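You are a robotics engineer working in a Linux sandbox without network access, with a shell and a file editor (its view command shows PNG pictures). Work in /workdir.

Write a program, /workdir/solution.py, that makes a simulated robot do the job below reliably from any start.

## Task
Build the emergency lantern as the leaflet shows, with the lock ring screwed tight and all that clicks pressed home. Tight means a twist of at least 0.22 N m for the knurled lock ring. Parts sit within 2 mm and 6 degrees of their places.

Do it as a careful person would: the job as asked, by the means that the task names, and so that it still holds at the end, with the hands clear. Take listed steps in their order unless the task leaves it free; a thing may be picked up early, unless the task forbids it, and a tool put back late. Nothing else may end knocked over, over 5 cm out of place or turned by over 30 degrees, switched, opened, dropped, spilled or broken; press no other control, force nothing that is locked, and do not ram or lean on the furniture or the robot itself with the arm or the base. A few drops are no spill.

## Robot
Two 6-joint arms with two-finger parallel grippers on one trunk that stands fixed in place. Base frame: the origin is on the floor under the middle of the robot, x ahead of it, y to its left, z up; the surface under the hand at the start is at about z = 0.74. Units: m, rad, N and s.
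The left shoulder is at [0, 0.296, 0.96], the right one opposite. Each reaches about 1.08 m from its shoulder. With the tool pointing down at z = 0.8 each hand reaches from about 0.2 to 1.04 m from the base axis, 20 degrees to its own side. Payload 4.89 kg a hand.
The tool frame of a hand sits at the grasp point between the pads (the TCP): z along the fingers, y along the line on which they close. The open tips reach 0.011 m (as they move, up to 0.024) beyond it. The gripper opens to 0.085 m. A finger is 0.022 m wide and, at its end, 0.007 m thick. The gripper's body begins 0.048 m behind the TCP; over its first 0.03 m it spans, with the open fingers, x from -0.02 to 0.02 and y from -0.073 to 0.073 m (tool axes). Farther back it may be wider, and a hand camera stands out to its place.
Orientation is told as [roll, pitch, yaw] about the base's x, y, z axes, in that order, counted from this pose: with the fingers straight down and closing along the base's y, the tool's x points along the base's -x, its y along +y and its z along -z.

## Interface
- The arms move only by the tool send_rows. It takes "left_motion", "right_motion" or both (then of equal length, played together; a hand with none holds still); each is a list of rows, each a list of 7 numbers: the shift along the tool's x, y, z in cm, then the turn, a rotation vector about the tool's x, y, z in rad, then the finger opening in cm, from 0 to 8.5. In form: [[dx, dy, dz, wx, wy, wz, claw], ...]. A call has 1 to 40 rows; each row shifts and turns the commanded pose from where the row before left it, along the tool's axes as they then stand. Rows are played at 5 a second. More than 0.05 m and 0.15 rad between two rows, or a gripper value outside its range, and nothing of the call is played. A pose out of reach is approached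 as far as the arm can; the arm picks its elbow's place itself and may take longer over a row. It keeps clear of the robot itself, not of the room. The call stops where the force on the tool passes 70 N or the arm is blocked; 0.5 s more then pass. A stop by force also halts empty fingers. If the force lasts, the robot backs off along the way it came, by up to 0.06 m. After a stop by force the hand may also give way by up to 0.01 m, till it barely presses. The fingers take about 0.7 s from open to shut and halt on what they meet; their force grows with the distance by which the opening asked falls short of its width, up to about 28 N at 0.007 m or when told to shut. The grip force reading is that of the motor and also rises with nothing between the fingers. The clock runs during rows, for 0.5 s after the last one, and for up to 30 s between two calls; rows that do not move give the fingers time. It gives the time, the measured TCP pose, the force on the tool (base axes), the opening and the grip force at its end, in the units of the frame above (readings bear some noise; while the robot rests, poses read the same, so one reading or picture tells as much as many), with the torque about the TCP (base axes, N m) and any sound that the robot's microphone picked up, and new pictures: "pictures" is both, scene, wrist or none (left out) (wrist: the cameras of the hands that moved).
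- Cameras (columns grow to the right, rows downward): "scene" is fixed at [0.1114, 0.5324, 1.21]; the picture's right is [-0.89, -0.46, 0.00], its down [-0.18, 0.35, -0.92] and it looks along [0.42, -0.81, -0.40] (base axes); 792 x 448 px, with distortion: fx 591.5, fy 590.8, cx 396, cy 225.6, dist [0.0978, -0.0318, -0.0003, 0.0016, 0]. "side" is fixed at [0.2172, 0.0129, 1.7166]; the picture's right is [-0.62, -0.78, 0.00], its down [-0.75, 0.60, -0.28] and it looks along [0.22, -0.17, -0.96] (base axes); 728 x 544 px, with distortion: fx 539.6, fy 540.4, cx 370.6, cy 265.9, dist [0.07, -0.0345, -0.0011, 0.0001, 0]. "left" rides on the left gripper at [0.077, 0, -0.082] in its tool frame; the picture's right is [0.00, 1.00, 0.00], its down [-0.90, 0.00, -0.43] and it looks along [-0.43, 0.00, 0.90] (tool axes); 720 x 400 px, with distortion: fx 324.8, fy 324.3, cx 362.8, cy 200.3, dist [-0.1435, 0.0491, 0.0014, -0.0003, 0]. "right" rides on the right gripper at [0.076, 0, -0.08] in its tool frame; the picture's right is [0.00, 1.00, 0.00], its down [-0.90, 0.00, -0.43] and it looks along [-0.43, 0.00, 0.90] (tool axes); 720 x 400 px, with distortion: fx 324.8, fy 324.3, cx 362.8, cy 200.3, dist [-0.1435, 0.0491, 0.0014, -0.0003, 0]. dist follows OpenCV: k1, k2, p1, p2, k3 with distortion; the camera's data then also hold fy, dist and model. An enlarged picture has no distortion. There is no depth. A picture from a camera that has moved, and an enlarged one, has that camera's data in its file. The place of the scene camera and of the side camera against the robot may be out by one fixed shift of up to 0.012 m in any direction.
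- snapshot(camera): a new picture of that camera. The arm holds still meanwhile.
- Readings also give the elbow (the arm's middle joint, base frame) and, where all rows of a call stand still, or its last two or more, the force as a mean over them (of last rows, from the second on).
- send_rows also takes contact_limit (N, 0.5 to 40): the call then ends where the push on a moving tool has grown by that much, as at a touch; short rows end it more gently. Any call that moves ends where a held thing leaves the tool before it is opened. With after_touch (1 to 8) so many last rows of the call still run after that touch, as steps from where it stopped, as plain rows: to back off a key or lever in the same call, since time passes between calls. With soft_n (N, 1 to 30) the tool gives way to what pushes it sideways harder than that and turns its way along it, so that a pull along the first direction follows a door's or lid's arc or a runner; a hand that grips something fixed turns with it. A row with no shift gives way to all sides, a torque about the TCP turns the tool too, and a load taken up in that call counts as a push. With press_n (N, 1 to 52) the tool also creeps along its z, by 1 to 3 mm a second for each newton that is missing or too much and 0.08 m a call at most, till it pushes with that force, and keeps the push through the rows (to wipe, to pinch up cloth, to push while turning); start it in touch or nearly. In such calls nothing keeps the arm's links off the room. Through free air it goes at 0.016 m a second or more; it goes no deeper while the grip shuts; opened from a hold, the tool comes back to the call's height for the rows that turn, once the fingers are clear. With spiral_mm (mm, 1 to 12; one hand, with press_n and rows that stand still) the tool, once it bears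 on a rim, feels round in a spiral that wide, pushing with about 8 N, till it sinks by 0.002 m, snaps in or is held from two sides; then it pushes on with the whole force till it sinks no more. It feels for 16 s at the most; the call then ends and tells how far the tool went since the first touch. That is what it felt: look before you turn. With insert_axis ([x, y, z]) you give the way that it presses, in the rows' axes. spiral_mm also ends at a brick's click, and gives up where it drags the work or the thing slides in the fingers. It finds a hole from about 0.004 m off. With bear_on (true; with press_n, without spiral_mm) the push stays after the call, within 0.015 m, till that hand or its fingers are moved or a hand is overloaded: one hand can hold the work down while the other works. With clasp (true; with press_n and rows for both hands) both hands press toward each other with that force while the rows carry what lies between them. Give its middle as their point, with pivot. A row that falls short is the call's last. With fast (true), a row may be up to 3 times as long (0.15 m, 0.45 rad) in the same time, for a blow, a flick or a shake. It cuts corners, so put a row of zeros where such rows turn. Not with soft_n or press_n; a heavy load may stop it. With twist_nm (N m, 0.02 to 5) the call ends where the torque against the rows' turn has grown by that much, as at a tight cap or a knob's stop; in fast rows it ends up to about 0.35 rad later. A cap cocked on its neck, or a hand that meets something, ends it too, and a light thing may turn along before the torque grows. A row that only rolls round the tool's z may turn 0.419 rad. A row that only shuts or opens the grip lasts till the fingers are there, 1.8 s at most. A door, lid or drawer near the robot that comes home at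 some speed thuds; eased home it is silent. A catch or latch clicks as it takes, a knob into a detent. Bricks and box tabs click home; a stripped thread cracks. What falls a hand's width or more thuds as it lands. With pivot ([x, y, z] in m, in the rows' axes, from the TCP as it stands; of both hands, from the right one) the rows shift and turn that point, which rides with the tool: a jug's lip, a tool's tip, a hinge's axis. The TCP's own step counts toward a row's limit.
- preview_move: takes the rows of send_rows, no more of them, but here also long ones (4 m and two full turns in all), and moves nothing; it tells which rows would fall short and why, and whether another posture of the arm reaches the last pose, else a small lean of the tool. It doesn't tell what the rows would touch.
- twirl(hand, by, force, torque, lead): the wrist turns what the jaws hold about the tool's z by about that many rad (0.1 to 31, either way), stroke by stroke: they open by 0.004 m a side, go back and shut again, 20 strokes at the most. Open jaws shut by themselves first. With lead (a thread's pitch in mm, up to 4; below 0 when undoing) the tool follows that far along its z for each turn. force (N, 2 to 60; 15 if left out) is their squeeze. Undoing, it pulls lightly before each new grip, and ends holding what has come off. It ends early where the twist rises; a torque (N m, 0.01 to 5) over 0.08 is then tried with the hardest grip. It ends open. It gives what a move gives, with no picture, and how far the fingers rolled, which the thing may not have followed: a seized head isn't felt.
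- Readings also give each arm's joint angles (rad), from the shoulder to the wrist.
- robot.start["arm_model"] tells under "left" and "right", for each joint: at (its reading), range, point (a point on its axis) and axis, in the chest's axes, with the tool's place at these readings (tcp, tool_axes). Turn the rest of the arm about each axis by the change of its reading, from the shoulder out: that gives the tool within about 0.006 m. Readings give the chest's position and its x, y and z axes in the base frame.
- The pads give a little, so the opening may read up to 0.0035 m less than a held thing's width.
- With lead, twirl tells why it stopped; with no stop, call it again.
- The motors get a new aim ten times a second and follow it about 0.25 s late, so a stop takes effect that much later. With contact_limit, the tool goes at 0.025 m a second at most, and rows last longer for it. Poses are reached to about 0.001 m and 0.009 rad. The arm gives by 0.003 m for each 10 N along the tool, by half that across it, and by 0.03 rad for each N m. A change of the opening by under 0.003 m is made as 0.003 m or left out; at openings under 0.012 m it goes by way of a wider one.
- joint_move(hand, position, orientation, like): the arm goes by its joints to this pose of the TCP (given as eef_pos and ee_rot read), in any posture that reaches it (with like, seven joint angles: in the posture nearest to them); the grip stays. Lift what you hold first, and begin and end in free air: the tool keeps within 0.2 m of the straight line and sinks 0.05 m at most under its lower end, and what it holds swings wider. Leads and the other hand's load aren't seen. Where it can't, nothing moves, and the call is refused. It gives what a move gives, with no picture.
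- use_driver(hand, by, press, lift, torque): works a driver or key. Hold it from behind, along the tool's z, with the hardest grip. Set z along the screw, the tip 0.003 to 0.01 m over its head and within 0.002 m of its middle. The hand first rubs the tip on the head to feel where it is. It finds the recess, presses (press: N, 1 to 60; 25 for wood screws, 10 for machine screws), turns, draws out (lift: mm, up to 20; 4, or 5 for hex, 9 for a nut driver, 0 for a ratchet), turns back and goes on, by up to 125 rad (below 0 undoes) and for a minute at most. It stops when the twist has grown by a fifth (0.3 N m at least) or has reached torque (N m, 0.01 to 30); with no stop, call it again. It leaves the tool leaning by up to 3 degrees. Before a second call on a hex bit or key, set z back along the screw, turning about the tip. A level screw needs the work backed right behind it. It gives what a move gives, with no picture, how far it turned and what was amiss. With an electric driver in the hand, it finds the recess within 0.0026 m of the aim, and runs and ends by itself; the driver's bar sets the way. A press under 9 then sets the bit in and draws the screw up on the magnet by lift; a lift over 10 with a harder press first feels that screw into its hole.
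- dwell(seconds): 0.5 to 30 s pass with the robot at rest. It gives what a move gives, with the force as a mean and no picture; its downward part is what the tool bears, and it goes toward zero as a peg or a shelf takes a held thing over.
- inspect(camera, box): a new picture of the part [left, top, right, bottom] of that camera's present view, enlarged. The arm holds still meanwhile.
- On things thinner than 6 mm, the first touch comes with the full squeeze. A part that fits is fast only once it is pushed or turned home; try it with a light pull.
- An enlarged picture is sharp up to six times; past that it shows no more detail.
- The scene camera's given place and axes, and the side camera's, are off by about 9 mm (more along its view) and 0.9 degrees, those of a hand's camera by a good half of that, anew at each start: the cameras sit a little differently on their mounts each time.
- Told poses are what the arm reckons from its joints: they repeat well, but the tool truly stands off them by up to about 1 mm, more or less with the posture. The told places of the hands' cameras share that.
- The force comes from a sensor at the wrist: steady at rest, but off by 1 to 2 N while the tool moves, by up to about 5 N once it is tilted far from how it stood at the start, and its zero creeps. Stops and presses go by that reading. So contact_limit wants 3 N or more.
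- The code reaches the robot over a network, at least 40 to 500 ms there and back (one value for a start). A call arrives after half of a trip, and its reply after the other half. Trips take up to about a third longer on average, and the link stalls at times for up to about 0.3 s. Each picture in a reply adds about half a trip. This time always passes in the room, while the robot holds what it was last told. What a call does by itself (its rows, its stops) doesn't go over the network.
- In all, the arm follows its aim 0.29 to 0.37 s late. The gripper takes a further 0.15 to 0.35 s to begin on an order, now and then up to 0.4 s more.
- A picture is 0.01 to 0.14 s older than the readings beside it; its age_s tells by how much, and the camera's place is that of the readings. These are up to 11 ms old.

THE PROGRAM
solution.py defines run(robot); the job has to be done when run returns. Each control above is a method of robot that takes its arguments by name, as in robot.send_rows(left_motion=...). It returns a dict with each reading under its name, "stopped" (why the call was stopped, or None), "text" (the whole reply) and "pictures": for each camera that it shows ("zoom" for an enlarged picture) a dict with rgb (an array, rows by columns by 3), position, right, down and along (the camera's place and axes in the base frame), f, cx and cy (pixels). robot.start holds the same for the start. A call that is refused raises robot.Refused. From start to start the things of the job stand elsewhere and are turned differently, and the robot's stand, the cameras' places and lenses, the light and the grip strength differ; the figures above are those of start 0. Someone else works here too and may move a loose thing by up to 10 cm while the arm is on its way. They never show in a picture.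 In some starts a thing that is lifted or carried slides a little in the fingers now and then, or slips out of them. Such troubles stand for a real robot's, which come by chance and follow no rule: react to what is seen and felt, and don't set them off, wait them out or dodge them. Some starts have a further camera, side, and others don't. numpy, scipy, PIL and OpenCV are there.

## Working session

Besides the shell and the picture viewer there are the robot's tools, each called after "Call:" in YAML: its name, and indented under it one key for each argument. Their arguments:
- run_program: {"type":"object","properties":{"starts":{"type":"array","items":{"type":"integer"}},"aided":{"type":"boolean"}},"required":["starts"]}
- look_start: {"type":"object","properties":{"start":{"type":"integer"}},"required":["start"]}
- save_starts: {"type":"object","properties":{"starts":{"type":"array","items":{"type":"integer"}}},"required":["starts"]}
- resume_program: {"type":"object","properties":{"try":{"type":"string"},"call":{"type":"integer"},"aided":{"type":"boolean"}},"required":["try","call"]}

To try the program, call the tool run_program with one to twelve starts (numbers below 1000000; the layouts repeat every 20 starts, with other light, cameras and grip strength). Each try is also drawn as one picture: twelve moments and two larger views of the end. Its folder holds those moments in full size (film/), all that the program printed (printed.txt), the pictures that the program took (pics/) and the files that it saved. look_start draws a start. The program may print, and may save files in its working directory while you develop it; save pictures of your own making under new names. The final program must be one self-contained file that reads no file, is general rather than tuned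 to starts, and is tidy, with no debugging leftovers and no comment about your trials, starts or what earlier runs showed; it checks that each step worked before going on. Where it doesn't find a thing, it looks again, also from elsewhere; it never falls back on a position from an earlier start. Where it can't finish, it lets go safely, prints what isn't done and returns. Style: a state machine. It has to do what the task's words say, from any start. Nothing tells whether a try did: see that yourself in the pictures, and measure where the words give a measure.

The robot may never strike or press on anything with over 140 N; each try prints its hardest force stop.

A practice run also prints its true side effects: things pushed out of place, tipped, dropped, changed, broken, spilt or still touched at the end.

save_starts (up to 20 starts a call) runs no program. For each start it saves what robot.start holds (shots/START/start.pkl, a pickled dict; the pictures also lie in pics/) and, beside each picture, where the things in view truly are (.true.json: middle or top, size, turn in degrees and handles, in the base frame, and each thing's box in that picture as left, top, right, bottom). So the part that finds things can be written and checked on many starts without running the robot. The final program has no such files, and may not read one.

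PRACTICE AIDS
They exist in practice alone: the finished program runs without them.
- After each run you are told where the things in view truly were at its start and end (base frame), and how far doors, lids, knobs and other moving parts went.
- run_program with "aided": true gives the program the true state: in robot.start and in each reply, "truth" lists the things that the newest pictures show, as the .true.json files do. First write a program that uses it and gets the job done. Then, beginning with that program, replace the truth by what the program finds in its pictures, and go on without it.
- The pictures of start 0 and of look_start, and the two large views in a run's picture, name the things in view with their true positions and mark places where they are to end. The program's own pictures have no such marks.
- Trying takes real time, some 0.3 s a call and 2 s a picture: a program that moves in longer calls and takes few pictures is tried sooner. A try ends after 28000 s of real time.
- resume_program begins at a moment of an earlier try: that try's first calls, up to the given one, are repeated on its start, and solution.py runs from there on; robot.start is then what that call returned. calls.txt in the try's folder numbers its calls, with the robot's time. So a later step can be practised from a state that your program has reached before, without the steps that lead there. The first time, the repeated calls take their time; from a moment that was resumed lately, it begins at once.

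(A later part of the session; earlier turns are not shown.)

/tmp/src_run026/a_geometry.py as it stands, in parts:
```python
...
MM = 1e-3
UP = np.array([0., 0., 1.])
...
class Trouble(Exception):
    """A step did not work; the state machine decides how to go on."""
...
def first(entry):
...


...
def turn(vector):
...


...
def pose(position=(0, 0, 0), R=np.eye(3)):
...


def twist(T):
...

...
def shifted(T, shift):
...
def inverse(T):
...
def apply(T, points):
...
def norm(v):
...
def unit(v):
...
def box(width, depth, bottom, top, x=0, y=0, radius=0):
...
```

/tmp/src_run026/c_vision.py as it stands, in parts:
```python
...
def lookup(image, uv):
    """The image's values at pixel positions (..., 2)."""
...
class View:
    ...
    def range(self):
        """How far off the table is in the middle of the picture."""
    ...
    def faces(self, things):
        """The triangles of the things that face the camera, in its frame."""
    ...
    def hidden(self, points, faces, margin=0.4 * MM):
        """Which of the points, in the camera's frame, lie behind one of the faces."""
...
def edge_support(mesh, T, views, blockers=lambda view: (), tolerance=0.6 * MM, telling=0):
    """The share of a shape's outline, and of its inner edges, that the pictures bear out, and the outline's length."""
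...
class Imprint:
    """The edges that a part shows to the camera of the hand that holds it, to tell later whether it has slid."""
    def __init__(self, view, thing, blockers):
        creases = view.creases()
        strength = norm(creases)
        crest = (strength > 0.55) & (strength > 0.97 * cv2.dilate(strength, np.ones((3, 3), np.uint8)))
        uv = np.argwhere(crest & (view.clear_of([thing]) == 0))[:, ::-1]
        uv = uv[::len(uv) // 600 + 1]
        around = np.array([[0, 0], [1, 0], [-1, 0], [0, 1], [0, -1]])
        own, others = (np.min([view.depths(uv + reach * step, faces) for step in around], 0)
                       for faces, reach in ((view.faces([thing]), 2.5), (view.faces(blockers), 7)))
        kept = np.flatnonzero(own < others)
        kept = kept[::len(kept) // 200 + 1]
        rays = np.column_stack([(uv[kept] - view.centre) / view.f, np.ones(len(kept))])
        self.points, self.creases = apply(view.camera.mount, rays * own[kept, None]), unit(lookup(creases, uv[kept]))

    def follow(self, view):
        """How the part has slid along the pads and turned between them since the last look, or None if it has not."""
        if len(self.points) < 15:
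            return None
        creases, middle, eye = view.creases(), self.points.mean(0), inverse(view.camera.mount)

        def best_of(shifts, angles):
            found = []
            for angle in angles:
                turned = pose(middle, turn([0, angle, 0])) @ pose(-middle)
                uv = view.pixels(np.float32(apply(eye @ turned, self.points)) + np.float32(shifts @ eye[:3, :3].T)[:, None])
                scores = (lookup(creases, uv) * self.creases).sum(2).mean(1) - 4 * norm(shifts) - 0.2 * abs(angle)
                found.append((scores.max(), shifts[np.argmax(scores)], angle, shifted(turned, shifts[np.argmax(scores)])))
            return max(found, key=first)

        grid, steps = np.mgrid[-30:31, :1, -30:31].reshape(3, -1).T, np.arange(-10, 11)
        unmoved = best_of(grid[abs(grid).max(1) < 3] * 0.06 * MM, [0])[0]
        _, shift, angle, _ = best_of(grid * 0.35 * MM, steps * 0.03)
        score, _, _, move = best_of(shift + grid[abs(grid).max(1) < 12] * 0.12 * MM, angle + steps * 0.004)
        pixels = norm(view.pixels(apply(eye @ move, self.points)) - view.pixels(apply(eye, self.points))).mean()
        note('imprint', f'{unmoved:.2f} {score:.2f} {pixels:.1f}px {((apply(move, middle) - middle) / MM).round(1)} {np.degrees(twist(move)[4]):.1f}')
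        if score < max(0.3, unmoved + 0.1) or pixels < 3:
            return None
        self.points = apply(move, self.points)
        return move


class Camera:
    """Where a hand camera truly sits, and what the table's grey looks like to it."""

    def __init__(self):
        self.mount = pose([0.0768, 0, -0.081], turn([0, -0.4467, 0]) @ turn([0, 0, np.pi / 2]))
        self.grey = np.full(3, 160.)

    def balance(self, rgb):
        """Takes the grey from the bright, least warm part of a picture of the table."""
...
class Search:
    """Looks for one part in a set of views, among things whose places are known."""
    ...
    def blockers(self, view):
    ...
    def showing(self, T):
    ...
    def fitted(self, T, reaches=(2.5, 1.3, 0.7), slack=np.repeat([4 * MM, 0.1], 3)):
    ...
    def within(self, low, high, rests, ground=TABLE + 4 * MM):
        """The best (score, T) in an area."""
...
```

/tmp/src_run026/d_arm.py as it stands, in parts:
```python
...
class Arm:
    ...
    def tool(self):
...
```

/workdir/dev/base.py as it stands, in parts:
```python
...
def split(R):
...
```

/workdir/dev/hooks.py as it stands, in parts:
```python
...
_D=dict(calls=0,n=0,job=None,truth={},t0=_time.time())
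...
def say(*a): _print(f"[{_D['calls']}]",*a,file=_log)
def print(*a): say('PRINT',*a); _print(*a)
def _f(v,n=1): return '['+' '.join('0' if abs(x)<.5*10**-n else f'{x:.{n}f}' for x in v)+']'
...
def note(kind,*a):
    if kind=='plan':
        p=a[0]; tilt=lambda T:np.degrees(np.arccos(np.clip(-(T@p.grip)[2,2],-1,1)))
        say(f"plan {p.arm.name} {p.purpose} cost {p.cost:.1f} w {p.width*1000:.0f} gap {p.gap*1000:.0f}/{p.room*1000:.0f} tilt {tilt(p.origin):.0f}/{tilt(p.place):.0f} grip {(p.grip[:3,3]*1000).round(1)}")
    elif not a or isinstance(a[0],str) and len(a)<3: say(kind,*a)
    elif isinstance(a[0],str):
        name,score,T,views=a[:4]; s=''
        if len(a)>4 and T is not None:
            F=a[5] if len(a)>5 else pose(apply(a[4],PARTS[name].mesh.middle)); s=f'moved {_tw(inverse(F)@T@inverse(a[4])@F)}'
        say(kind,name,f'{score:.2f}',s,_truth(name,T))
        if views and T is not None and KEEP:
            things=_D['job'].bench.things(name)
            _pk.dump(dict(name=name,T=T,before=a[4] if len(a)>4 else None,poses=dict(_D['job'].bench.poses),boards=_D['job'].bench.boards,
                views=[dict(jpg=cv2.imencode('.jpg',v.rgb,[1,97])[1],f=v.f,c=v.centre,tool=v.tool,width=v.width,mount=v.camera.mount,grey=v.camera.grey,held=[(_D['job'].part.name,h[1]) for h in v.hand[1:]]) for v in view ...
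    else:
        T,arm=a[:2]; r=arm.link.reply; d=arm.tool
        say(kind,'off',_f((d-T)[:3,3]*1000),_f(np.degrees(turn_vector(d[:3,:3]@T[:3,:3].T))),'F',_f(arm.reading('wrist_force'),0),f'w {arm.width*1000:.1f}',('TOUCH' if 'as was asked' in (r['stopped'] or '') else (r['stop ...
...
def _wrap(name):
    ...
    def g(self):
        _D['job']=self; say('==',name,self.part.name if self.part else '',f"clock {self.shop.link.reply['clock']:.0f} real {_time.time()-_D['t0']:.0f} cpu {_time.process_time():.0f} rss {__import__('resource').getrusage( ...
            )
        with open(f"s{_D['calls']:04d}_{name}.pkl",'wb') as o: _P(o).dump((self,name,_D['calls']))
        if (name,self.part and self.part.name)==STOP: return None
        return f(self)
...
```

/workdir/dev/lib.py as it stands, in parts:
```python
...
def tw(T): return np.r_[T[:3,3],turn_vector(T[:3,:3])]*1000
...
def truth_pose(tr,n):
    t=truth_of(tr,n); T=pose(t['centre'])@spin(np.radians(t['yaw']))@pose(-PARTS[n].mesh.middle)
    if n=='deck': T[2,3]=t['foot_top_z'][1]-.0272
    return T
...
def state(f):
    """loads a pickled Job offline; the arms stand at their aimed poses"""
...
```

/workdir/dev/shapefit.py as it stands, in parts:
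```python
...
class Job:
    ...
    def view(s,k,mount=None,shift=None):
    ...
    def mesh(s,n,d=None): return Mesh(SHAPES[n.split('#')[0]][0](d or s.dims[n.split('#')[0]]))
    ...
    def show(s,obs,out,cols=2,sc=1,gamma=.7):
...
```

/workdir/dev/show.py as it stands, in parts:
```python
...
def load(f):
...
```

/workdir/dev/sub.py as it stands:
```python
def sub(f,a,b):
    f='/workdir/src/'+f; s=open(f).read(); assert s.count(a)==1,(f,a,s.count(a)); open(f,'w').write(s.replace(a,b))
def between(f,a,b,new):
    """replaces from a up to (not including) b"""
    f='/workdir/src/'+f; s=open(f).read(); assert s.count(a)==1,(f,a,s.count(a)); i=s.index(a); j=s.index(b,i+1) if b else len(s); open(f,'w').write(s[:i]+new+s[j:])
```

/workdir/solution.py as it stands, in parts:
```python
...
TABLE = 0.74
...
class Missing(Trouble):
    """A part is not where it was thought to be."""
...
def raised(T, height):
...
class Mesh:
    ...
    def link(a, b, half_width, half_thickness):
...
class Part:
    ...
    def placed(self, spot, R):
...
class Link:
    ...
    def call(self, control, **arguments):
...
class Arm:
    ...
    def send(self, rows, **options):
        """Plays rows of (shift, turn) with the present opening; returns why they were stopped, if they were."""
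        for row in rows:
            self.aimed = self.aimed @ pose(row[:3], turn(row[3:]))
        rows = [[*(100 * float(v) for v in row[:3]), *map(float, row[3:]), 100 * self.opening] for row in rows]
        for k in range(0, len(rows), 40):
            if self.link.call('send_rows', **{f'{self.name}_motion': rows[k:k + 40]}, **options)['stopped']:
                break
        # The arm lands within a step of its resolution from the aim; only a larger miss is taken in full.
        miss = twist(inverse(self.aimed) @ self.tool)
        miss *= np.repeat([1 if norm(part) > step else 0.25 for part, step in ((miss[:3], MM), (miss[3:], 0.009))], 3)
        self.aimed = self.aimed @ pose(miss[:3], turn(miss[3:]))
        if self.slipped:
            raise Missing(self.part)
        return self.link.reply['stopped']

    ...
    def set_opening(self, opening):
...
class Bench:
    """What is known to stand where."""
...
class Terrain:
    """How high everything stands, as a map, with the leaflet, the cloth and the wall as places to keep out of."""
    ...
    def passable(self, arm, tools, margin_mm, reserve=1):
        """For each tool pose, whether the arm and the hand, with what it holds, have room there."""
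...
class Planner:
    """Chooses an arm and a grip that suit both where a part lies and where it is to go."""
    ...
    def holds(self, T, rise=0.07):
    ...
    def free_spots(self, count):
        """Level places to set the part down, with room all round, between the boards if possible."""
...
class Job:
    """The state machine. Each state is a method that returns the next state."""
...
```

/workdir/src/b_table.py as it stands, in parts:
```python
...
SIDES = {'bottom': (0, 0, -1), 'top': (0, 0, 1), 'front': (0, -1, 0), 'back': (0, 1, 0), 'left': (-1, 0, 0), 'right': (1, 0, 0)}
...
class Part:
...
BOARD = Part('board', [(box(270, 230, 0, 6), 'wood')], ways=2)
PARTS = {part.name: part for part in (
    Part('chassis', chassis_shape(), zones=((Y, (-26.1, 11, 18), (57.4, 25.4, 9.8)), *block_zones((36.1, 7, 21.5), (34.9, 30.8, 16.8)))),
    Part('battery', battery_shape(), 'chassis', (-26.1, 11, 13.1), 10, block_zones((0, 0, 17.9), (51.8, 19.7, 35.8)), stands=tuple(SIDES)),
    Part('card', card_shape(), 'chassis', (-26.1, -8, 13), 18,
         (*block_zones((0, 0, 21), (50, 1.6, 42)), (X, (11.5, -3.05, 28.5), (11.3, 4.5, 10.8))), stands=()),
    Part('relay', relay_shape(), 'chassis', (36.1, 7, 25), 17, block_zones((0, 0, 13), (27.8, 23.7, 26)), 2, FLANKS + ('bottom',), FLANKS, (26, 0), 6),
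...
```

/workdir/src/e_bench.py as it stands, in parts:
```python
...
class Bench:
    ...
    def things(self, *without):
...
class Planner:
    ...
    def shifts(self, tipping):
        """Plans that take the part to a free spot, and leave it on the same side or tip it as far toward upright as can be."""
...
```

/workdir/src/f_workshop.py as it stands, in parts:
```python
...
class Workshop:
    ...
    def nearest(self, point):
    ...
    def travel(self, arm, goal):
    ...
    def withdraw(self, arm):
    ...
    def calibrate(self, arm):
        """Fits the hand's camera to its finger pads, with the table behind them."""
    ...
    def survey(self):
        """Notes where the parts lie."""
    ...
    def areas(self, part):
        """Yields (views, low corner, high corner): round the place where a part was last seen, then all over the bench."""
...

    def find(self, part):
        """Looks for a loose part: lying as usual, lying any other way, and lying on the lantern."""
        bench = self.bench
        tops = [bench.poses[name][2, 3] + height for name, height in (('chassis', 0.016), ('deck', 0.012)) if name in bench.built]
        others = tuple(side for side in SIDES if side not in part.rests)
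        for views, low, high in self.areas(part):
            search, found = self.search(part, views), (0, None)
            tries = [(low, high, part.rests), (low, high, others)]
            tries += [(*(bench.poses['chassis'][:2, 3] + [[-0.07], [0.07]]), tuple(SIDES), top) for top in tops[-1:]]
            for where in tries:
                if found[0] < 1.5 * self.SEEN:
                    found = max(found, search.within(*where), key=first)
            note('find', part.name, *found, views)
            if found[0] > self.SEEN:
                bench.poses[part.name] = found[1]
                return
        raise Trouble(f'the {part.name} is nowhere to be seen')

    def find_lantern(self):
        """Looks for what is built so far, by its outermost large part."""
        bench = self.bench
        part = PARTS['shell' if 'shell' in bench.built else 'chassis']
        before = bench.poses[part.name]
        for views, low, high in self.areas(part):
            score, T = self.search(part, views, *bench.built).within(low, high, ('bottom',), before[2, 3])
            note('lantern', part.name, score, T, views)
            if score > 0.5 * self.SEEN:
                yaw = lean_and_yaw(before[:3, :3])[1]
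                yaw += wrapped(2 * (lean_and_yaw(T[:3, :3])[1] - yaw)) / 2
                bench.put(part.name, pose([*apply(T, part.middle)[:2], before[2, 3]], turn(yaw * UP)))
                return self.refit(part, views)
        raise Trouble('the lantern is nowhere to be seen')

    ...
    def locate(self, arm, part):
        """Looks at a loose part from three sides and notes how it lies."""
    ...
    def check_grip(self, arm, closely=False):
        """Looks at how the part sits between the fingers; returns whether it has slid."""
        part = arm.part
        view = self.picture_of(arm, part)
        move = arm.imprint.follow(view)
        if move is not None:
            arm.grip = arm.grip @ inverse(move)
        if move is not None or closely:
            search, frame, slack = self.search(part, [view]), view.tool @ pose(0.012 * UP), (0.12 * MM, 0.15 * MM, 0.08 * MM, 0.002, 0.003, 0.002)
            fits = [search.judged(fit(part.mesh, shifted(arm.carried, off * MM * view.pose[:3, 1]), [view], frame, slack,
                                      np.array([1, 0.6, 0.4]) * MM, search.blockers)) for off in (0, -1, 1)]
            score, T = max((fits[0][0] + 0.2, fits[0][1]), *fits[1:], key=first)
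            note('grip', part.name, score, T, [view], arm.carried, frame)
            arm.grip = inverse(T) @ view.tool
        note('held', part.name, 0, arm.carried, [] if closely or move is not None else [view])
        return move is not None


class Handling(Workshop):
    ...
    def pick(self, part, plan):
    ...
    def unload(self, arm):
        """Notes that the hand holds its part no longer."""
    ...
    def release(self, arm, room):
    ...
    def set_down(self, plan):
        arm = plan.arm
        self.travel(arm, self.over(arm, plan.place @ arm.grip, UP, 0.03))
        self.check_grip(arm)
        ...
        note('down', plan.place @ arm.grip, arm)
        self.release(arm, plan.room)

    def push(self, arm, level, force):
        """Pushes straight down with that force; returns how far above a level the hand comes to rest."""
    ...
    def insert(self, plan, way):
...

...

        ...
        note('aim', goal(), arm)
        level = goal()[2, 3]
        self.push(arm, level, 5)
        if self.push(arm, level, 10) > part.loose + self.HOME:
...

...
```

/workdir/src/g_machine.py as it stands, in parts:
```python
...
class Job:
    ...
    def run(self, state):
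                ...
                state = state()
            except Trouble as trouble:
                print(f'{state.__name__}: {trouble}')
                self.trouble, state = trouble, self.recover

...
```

```bash
cd /workdir; python3 - <<'E'
exec(open('/workdir/dev/sub.py').read())
between('f_workshop.py',"    def find(self, part):","    def find_lantern(self):",'''    def sighted(self, part, views, low, high):
        """The best (score, T) of a loose part in an area: lying as usual, lying any other way, or lying on the lantern."""
        bench, search, found = self.bench, self.search(part, views), (0, None)
        tops = [bench.poses[name][2, 3] + height for name, height in (('chassis', 0.016), ('deck', 0.012)) if name in bench.built]
        tries = [(low, high, part.rests), (low, high, tuple(side for side in SIDES if side not in part.rests))]
        tries += [(*(bench.poses['chassis'][:2, 3] + [[-0.07], [0.07]]), tuple(SIDES), top) for top in tops[-1:]]
        for where in tries:
            if found[0] < 1.5 * self.SEEN:
                found = max(found, search.within(*where), key=first)
        note('find', part.name, *found, views)
        return found

    def gone(self, part, views):
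        """Whether the views show that a part is no longer where it was."""
        search, T = self.search(part, views), self.bench.poses[part.name]
        length = edge_support(part.mesh, T, search.showing(T), search.blockers)[2]
        return length > 6 * part.mesh.radius and search.fitted(T)[0] < 0.6 * self.SEEN

    def find(self, part):
        """Looks for a loose part, and for any others that turn out to have been knocked or moved."""
        bench = self.bench
        for views, low, high in self.areas(part):
            loose = [PARTS[name] for name in bench.poses if name not in bench.built + [part.name]]
            moved = {other: bench.poses.pop(other.name) for other in [other for other in loose if self.gone(other, views)]}
            score, T = self.sighted(part, views, low, high)
            if score > self.SEEN:
                bench.poses[part.name] = T
            for other, before in moved.items():
                support, now = self.sighted(other, views, before[:2, 3] - 0.1, before[:2, 3] + 0.1)
                bench.poses[other.name] = now if support > self.SEEN else before
            if score > self.SEEN:
                return
        raise Trouble(f'the {part.name} is nowhere to be seen')

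''')
sub('f_workshop.py',"""        part = PARTS['shell' if 'shell' in bench.built else 'chassis']
        before = bench.poses[part.name]
        for views, low, high in self.areas(part):
            score, T = self.search(part, views, *bench.built).within(low, high, ('bottom',), before[2, 3])
""","""        part = PARTS['shell' if 'shell' in bench.built else 'chassis']
        before, shape = bench.poses[part.name], CASE if 'deck' in bench.built else part
        for views, low, high in self.areas(part):
            score, T = self.search(shape, views, *bench.built).within(low, high, ('bottom',), before[2, 3])
""")
sub('f_workshop.py',"pose([*apply(T, part.middle)[:2], before[2, 3]], turn(yaw * UP))","pose([*apply(T, shape.middle)[:2], before[2, 3]], turn(yaw * UP))")
sub('b_table.py',"PARTS = {part.name","CASE = Part('case', [(box(138, 58, 0, 65.7, radius=9.7), 'green')], ways=2)\nPARTS = {part.name")
sub('g_machine.py',"except Trouble as trouble:\n                print(f'{state.__name__}","except (Trouble, ValueError, LookupError, cv2.error) as trouble:\n                print(f'{state.__name__}")
E
cat > /tmp/t31.py <<'E'
exec(open('/workdir/dev/show.py').read().split("if __name__")[0])
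for f in sorted(glob.glob('/workdir/runs/02[36]*/v*_lantern_*.pkl')):
    d,V,b=load(f); built=[n for n in PARTS if n in b.poses and n!='chassis' and norm(b.poses[n][:2,3]-b.poses['chassis'][:2,3])<.05]+['chassis']
    T0=b.poses['shell']; c=T0[:2,3]
    sc,T=Search(CASE,V,b.things(*built)).within(c-.14,c+.14,('bottom',),T0[2,3])
    print(f[-40:],round(sc,2),tw(T).round(0) if T is not None else None, tw(d['T']).round(0))
E
python3 /tmp/t31.py; grep -h ' lantern shell' runs/026*/log.txt
```

```text
uns/023_start7/v0147_lantern_chassis.pkl 0 None [ 633. -128.  741.   17. -111. 3138.]
uns/023_start7/v0158_lantern_chassis.pkl 0 None [ 634. -129.  740.   11.  -95. 3137.]
uns/023_start7/v0169_lantern_chassis.pkl 0 None [ 633. -129.  741.   18.  -76. 3139.]
uns/023_start7/v0208_lantern_chassis.pkl 0 None [ 634. -129.  741.    9.  -82. 3140.]
uns/023_start7/v0219_lantern_chassis.pkl 0 None [ 634. -129.  741.    7. -117. 3139.]
uns/023_start7/v0230_lantern_chassis.pkl 0 None [  634.  -129.   740.     0.   126. -3136.]
runs/026_start31/v0457_lantern_shell.pkl 0.61 [ 533. -180.  749.   -2.   -6.   25.] [ 532. -180.  748.   24.   10.   24.]
runs/026_start31/v0466_lantern_shell.pkl 0.56 [ 532. -180.  751.   -9.    3.   24.] [  536.  -180.   752.    79.     4. -3112.]
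runs/026_start31/v0475_lantern_shell.pkl 0.42 [  530.  -181.   751.   -48.   -28. -3103.] [  530.  -189.   752.   -60.   -25. -2941.]
runs/026_start31/v0504_lantern_shell.pkl 0.6 [ 533. -180.  750.   -3.   -2.   24.] [ 532. -180.  750.   25.   17.   22.]
runs/026_start31/v0513_lantern_shell.pkl 0.57 [ 532. -180.  751.   -8.    8.   25.] [  538.  -180.   751.   123.    16. -3111.]
runs/026_start31/v0522_lantern_shell.pkl 0.49 [ 533. -177.  745.   34.  -17.   15.] [  529.  -191.   753.   -93.   -64. -2936.]
runs/026_start34/v0510_lantern_shell.pkl 0.59 [ 482. -236.  749.    5.   -4. 3075.] [ 482. -236.  751.   -2.    9.  -65.]
runs/026_start34/v0803_lantern_shell.pkl 0.4 [  488.  -252.   748.     5.    -4. -2911.] [ 486. -250.  752.   32.   43.  223.]
runs/026_start34/v0812_lantern_shell.pkl 0.29 [  487.  -253.   749.     1.     2. -2911.] [ 487. -253.  750.   13.    2.  231.]
runs/026_start34/v0821_lantern_shell.pkl 0.65 [  487.  -252.   748.     1.    -4. -2911.] [  487.  -252.   748.   -24.   -14. -2903.]
[457] lantern shell 0.18  terr [-1 -1 0] tilt 1/0 yaw 1/1.0
[466] lantern shell 0.09  terr [2 0 4] tilt 3/0 yaw -178/1.0
[475] lantern shell 0.21  terr [-2 -8 4] tilt 3/0 yaw -169/1.0
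[504] lantern shell 0.17  terr [-1 -1 2] tilt 2/0 yaw 1/1.0
[513] lantern shell 0.08  terr [2 0 3] tilt 5/0 yaw -178/1.0
[522] lantern shell 0.23  terr [-2 -10 5] tilt 4/0 yaw -168/1.0
[510] lantern shell 0.21  terr [0 0 3] tilt 1/0 yaw -4/-4.0
[803] lantern shell 0.19  terr [1 1 4] tilt 3/0 yaw 13/13.0
[812] lantern shell 0.14  terr [0 -1 2] tilt 1/0 yaw 13/13.0
[821] lantern shell 0.45  terr [0 1 0] tilt 1/0 yaw -166/13.0
```

```bash
cd /workdir; python3 - <<'E'
exec(open('/workdir/dev/sub.py').read())
between('c_vision.py',"        kept = np.flatnonzero(own < others)","class Camera:",'''        kept = np.flatnonzero(own < others)
        # A slide shows at the edges that run across the picture, so those come first.
        across = unit(lookup(creases, uv[kept]))[:, 0] < 0.4
        kept = np.r_[kept[across][::across.sum() // 150 + 1], kept[~across][::(~across).sum() // (10 + min(across.sum(), 150) // 3) + 1]]
        rays = np.column_stack([(uv[kept] - view.centre) / view.f, np.ones(len(kept))])
        self.points, self.creases = apply(view.camera.mount, rays * own[kept, None]), unit(lookup(creases, uv[kept]))
        self.down = -view.tool[2, :3]

    def follow(self, view, others):
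        """How the part has slid along the pads and turned between them since the last look, or None if it has not."""
        eye = inverse(view.camera.mount)
        shown = ~view.hidden(apply(eye, self.points), view.faces(others))
        down, self.down = unit((self.down - view.tool[2, :3]) * [1, 0, 1]), -view.tool[2, :3]
        if shown.sum() < max(12, 0.6 * len(shown)):
            return None
        creases, points, middle = view.creases(), self.points[shown], self.points.mean(0)

        def best_of(shifts, angles):
            """One picture tells little along the line of sight, so a short slide under the part's own weight is preferred."""
            found, along = [], shifts @ down
            doubt = (0.008 * np.maximum(along, -3 * along) + 0.025 * norm(shifts - along[:, None] * down)) / MM
            for angle in angles:
                turned = pose(middle, turn([0, angle, 0])) @ pose(-middle)
                uv = view.pixels(np.float32(apply(eye @ turned, points)) + np.float32(shifts @ eye[:3, :3].T)[:, None])
                scores = (lookup(creases, uv) * self.creases[shown]).sum(2).mean(1)
                k = np.argmax(scores - doubt)
                found.append((scores[k] - doubt[k] - 0.7 * abs(angle), scores[k], shifts[k], angle, shifted(turned, shifts[k])))
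            return max(found, key=first)[1:]

        grid, steps = np.mgrid[-30:31, :1, -30:31].reshape(3, -1).T, np.arange(-10, 11)
        unmoved = best_of(grid[abs(grid).max(1) < 3] * 0.06 * MM, [0])[0]
        _, shift, angle, _ = best_of(grid * 0.3 * MM, steps * 0.025)
        score, _, _, move = best_of(shift + grid[abs(grid).max(1) < 12] * 0.1 * MM, angle + steps * 0.004)
        pixels = norm(view.pixels(apply(eye @ move, points)) - view.pixels(apply(eye, points))).mean()
        note('imprint', f'{unmoved:.2f} {score:.2f} {pixels:.1f}px {((apply(move, middle) - middle) / MM).round(1)} {np.degrees(twist(move)[4]):.1f}')
        if score < max(0.25, unmoved + 0.15) or pixels < 2.5:
            return None
        self.points = apply(move, self.points)
        return move


''')
sub('f_workshop.py',"arm.imprint.follow(view)","arm.imprint.follow(view, self.bench.things())")
E
cat > /tmp/t32.py <<'E'
exec(open('/workdir/dev/show.py').read().split("if __name__")[0])
import re
LAST=[None]
def note(k,s): LAST[0]=s
for run in sys.argv[1:]:
    log=open(run+'/log.txt').read(); imp=None
    for f in sorted(glob.glob(run+'/v*.pkl')):
        kind=os.path.basename(f).split('_')[1]
        if kind not in('taken','grip','held'): continue
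        d,V,b=load(f); v=V[0]; p=PARTS[d['name']]; n=int(os.path.basename(f)[1:5])
        if kind=='taken': imp=Imprint(v,(p.mesh,d['T']),Search(p,V,b.things(p.name)).blockers(v)); continue
        LAST[0]=None; m=imp.follow(v,b.things(p.name))
        s=LAST[0]
        if s and (m is not None or float(s.split()[1])-float(s.split()[0])>.06 or float(s.split()[1])<.25):
            print(run[-7:],n,p.name,len(imp.points),s,'SLID' if m is not None else '',re.findall(rf'^\[{n}\] held.*(terr.*) yaw',log,re.M),flush=True)
E
(python3 /tmp/t32.py runs/026_start{28,4,23,26} > /tmp/o1 2>&1 & python3 /tmp/t32.py runs/026_start{34,31,32,33} > /tmp/o2 2>&1; wait); cut -c1-200 /tmp/o1 /tmp/o2
```

```text
start28 105 battery 122 0.55 0.73 2.0px [0.1 0.  0.5] -0.7  ['terr [0 2 -6] tilt 7/0']
start28 109 battery 122 0.62 0.74 1.5px [0.1 0.  0.3] -0.8  ['terr [1 1 -7] tilt 0/7']
start28 145 card 17 0.27 0.41 4.8px [0.9 0.  0.3] 1.9  ['terr [-1 0 2] tilt 0/3']
start28 217 shell 124 0.43 0.74 3.0px [0.2 0.  2.4] 0.0 SLID ['terr [0 0 0] tilt 0/0']
start28 261 rocker 74 0.43 0.51 1.3px [-0.8  0.   1. ] -0.7  ['terr [0 -1 0] tilt 0/1']
_start4 79 battery 148 0.49 0.58 1.6px [0.4 0.  0. ] -0.2  ['terr [-1 1 0] tilt 0/1']
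_start4 82 battery 148 0.45 0.60 1.3px [ 0.6  0.  -0.4] -0.3  ['terr [-1 0 0] tilt 0/1']
start23 81 battery 195 0.60 0.66 1.3px [ 0.1  0.  -0.6] 0.5  ['terr [0 0 0] tilt 0/0']
start26 98 battery 193 0.61 0.67 0.8px [ 0.5  0.  -0.7] 0.5  ['terr [1 0 1] tilt 0/0']
start26 101 battery 193 0.59 0.65 0.9px [ 0.2  0.  -0.5] 0.5  ['terr [1 -1 0] tilt 0/0']
start26 549 fuse 137 0.50 0.56 0.9px [-0.8  0.   1.2] 2.1  ['terr [0 0 0] tilt 0/0']
start26 554 fuse 137 0.51 0.58 0.9px [-0.8  0.   1.2] 2.1  ['terr [0 0 0] tilt 0/0']
start34 78 battery 187 0.27 0.71 10.5px [0.2 0.  3. ] 0.2 SLID ['terr [0 -1 1] tilt 1/0']
start34 141 relay 139 0.68 0.79 0.5px [-0.1  0.   0. ] -1.0  ['terr [0 0 1] tilt 90/90']
start34 144 relay 139 0.54 0.71 1.4px [0.1 0.  0.1] -1.4  ['terr [0 0 0] tilt 0/1']
start34 147 relay 139 0.50 0.67 1.4px [0.1 0.  0.1] -1.4  ['terr [0 0 0] tilt 0/1']
start34 323 rocker 181 0.05 0.43 19.9px [1.9 0.  2.8] 0.0 SLID ['terr [-11 0 3] tilt 1/0']
start34 703 fuse 168 0.13 0.66 6.7px [0.  0.  1.5] 0.2 SLID ['terr [1 0 1] tilt 1/0']
start31 139 card 16 0.40 0.47 1.4px [0.1 0.  0.2] 1.9  ['terr [-1 1 1] tilt 0/0']
start32 81 battery 178 0.60 0.68 1.0px [ 0.2  0.  -0.6] -0.2  ['terr [-1 0 0] tilt 0/0']
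```

```bash
cd /workdir; python3 - <<'E'
exec(open('/workdir/dev/sub.py').read())
sub('c_vision.py',"max(0.25, unmoved + 0.15)","max(0.25, unmoved + 0.12)")
between('f_workshop.py',"        level = goal()[2, 3]\n","        self.release(arm, plan.room)\n        self.bench.poses[part.name] = self.bench.seat(part) @ way",'''        level, captive = goal()[2, 3] + part.loose, np.clip((part.entry - part.loose) / 2, self.HOME, 4 * MM)
        proud = self.push(arm, level, 5)
        if proud > MM:
            proud = self.push(arm, level, 10)
        # A part wedged on the lead-in slips in as the hand gives way sideways; one on the rim has to feel for the hole.
        for limit, rows, means in ((self.HOME, 10, dict(soft_n=1.5)), (captive, 2, dict(spiral_mm=3))):
            if proud > limit and not self.link.latched:
                arm.send([np.zeros(6)] * rows, press_n=11, insert_axis=(-arm.tool[2, :3]).tolist(), **means)
                note('spiral' if rows == 2 else 'soft', goal(), arm, 11)
                proud = self.push(arm, level, 4)
        if proud > captive and not self.link.latched:
            raise Trouble(f'the {part.name} does not go into its seat')
''')
s=open('/workdir/dev/hooks.py').read()
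s=s.replace("_pk.dump(dict(name=name,T=T,","_pk.dump(dict(truth=dict(_D['truth']),built=list(_D['job'].bench.built),name=name,T=T,")
s=s.replace("if views and T is not None and KEEP:","if views and KEEP and (T is not None or kind=='find'):")
open('/workdir/dev/hooks.py','w').write(s)
E
cat > dev/exp_drops.py <<'E'

# ---- practice only: lets parts fall, to see how they land and whether they are found and stood up again
def _true(name): return [v for k,v in _D['truth'].items() if name in k.split()][0]
def _drop(shop,arm,rng,natural):
    b=shop.bench; part=arm.part
    for k in range(40):
        to=b.gap+[rng.uniform(-.14,.08),rng.uniform(-.2,.2) if k%2 or rng.random()<.5 else rng.uniform(-.05,.05),0]
        R=turn(rng.uniform(-.8,.8)*UP)@arm.tool[:3,:3]@turn([0,0 if natural else rng.uniform(-1.05,1.05),0])
        if -R[2,2]<.5: continue
        goal=pose(to+.3*UP,R); goal=raised(goal,TABLE+rng.uniform(.07,.13)-apply(goal,arm.load)[:,2].min())
        start=shifted(goal,turn(rng.uniform(0,6.3)*UP)[:,0]*.1); end=shifted(goal,(goal-start)[:3,3]*.45)
        if Terrain(b).passable(arm,np.array([start,goal,end]),12).all(): break
    else: raise Trouble('no drop place')
    shop.travel(arm,start)
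    d=inverse(start)[:3,:3]@(goal-start)[:3,3]/.1; w=arm.width
    rows=[[*(100*d*s).tolist(),0,0,0,o] for s,o in((.022,0),(.045,min(8.5,100*w+.5)),(.045,min(8.5,100*w+.5)),(.03,min(8.5,100*w+.5)),(0,min(8.5,100*w+1.5)),(0,min(8.5,100*w+1.5)),(0,min(8.5,100*w+1.5)))]
    arm.opening=rows[-1][6]/100; shop.link.call('send_rows',**{f'{arm.name}_motion':rows}); arm.aimed=arm.tool; shop.unload(arm)
    say('DROP',part.name,'natural' if natural else 'tilted',_f(goal[:3,3]*1000,0))
def _look(job,part):
    shop=job.shop
    try: shop.find(part)
    except Trouble as e: say('FINDFAIL',part.name,e,_true(part.name)); raise
    t=_true(part.name); say('REST',part.name,t['centre'],'tilt',t['tilt'],'yaw',t['yaw'],t['foot_top_z'])
    T=shop.bench.poses[part.name]; off=t['centre']-apply(T,part.mesh.middle)
    if norm(off)>.012: say('FINDWRONG',part.name); shop.bench.poses[part.name]=shifted(T,off)
    shop.locate(shop.nearest(np.array(t['centre'])),part)
def _stand(job,part):
    shop=job.shop; b=shop.bench; tipped=False
    for k in range(4):
        if b.poses[part.name][2,2]>.9: return
        P=Planner(b,shop.arms,part); spot=P.free_spots(2)[-1]
        seat=part.placed(spot,np.eye(3)); Bench.seat=lambda s,p:seat
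        plan=P.plan(tipped)
        if not plan: say('NOPLAN',part.name); return
        job.plan=plan; note('plan',plan); shop.pick(part,plan); shop.set_down(plan); tipped=plan.purpose=='shift'
        try:
            if tipped: raise Missing(part)
            shop.locate(plan.arm,part)
        except Missing: _look(job,part)
        t=_true(part.name); say('AFTER',part.name,plan.purpose,'tilt',t['tilt'])
def run(robot):
    _D['t0']=_time.time()
    for t in robot.start.get('truth',[]): _D['truth'][t['name']]=t
    job=Job(robot); _D['job']=job; job.calibrate(); job.survey(); shop=job.shop; b=shop.bench
    rng=np.random.default_rng(int(b.poses['chassis'][0,3]*1e7))
    names=list(rng.permutation(list(PARTS)))
    for name in names:
        if _time.time()-_D['t0']>CAP-330: break
        part=job.part=PARTS[name]; say('==== part',name,f"real {_time.time()-_D['t0']:.0f}")
        try:
            def plan():
                P=Planner(b,shop.arms,part); T=b.poses[name]; here=P.holds(T)
                return P.between(here,P.holds(pose(b.gap+.15*UP,T[:3,:3])),'regrip')
            if name not in b.poses: shop.find(part)
            p=plan()
            if not p: say('skip'); continue
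            try: shop.locate(p.arm,part)
            except Missing: shop.find(part); shop.locate(p.arm,part)
            p=job.plan=plan()
            if not p: say('skip'); continue
            try: shop.pick(part,p); _drop(shop,p.arm,rng,rng.random()<.55)
            except Missing:
                if p.arm.part: shop.unload(p.arm); say('DROP',name,'real')
                p.arm.set_opening(p.arm.width+.01); shop.withdraw(p.arm)
            _look(job,part)
            if name not in('card','relay','fuse','battery','handle'): _stand(job,part)
        except (Trouble,ValueError,LookupError) as e:
            say('TROUBLE',name,repr(e)[:150])
            try:
                for arm in shop.arms:
                    if arm.part: shop.unload(arm)
                    if not arm.opening: arm.set_opening(arm.width+.008)
                    shop.withdraw(arm)
                if name in b.poses: b.poses[name]=shifted(b.poses[name],_true(name)['centre']-apply(b.poses[name],part.mesh.middle))
            except Trouble as e: say('TROUBLE2',e)
E
dev/build.sh CAP=2500 EXP=dev/exp_drops.py; sed -i 's/^    if _D\[.calls.\]>1400/    if _D["calls"]>1400/' solution.py; python3 -c "import ast;ast.parse(open('/workdir/solution.py').read())"
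```

```text
(no output)
```

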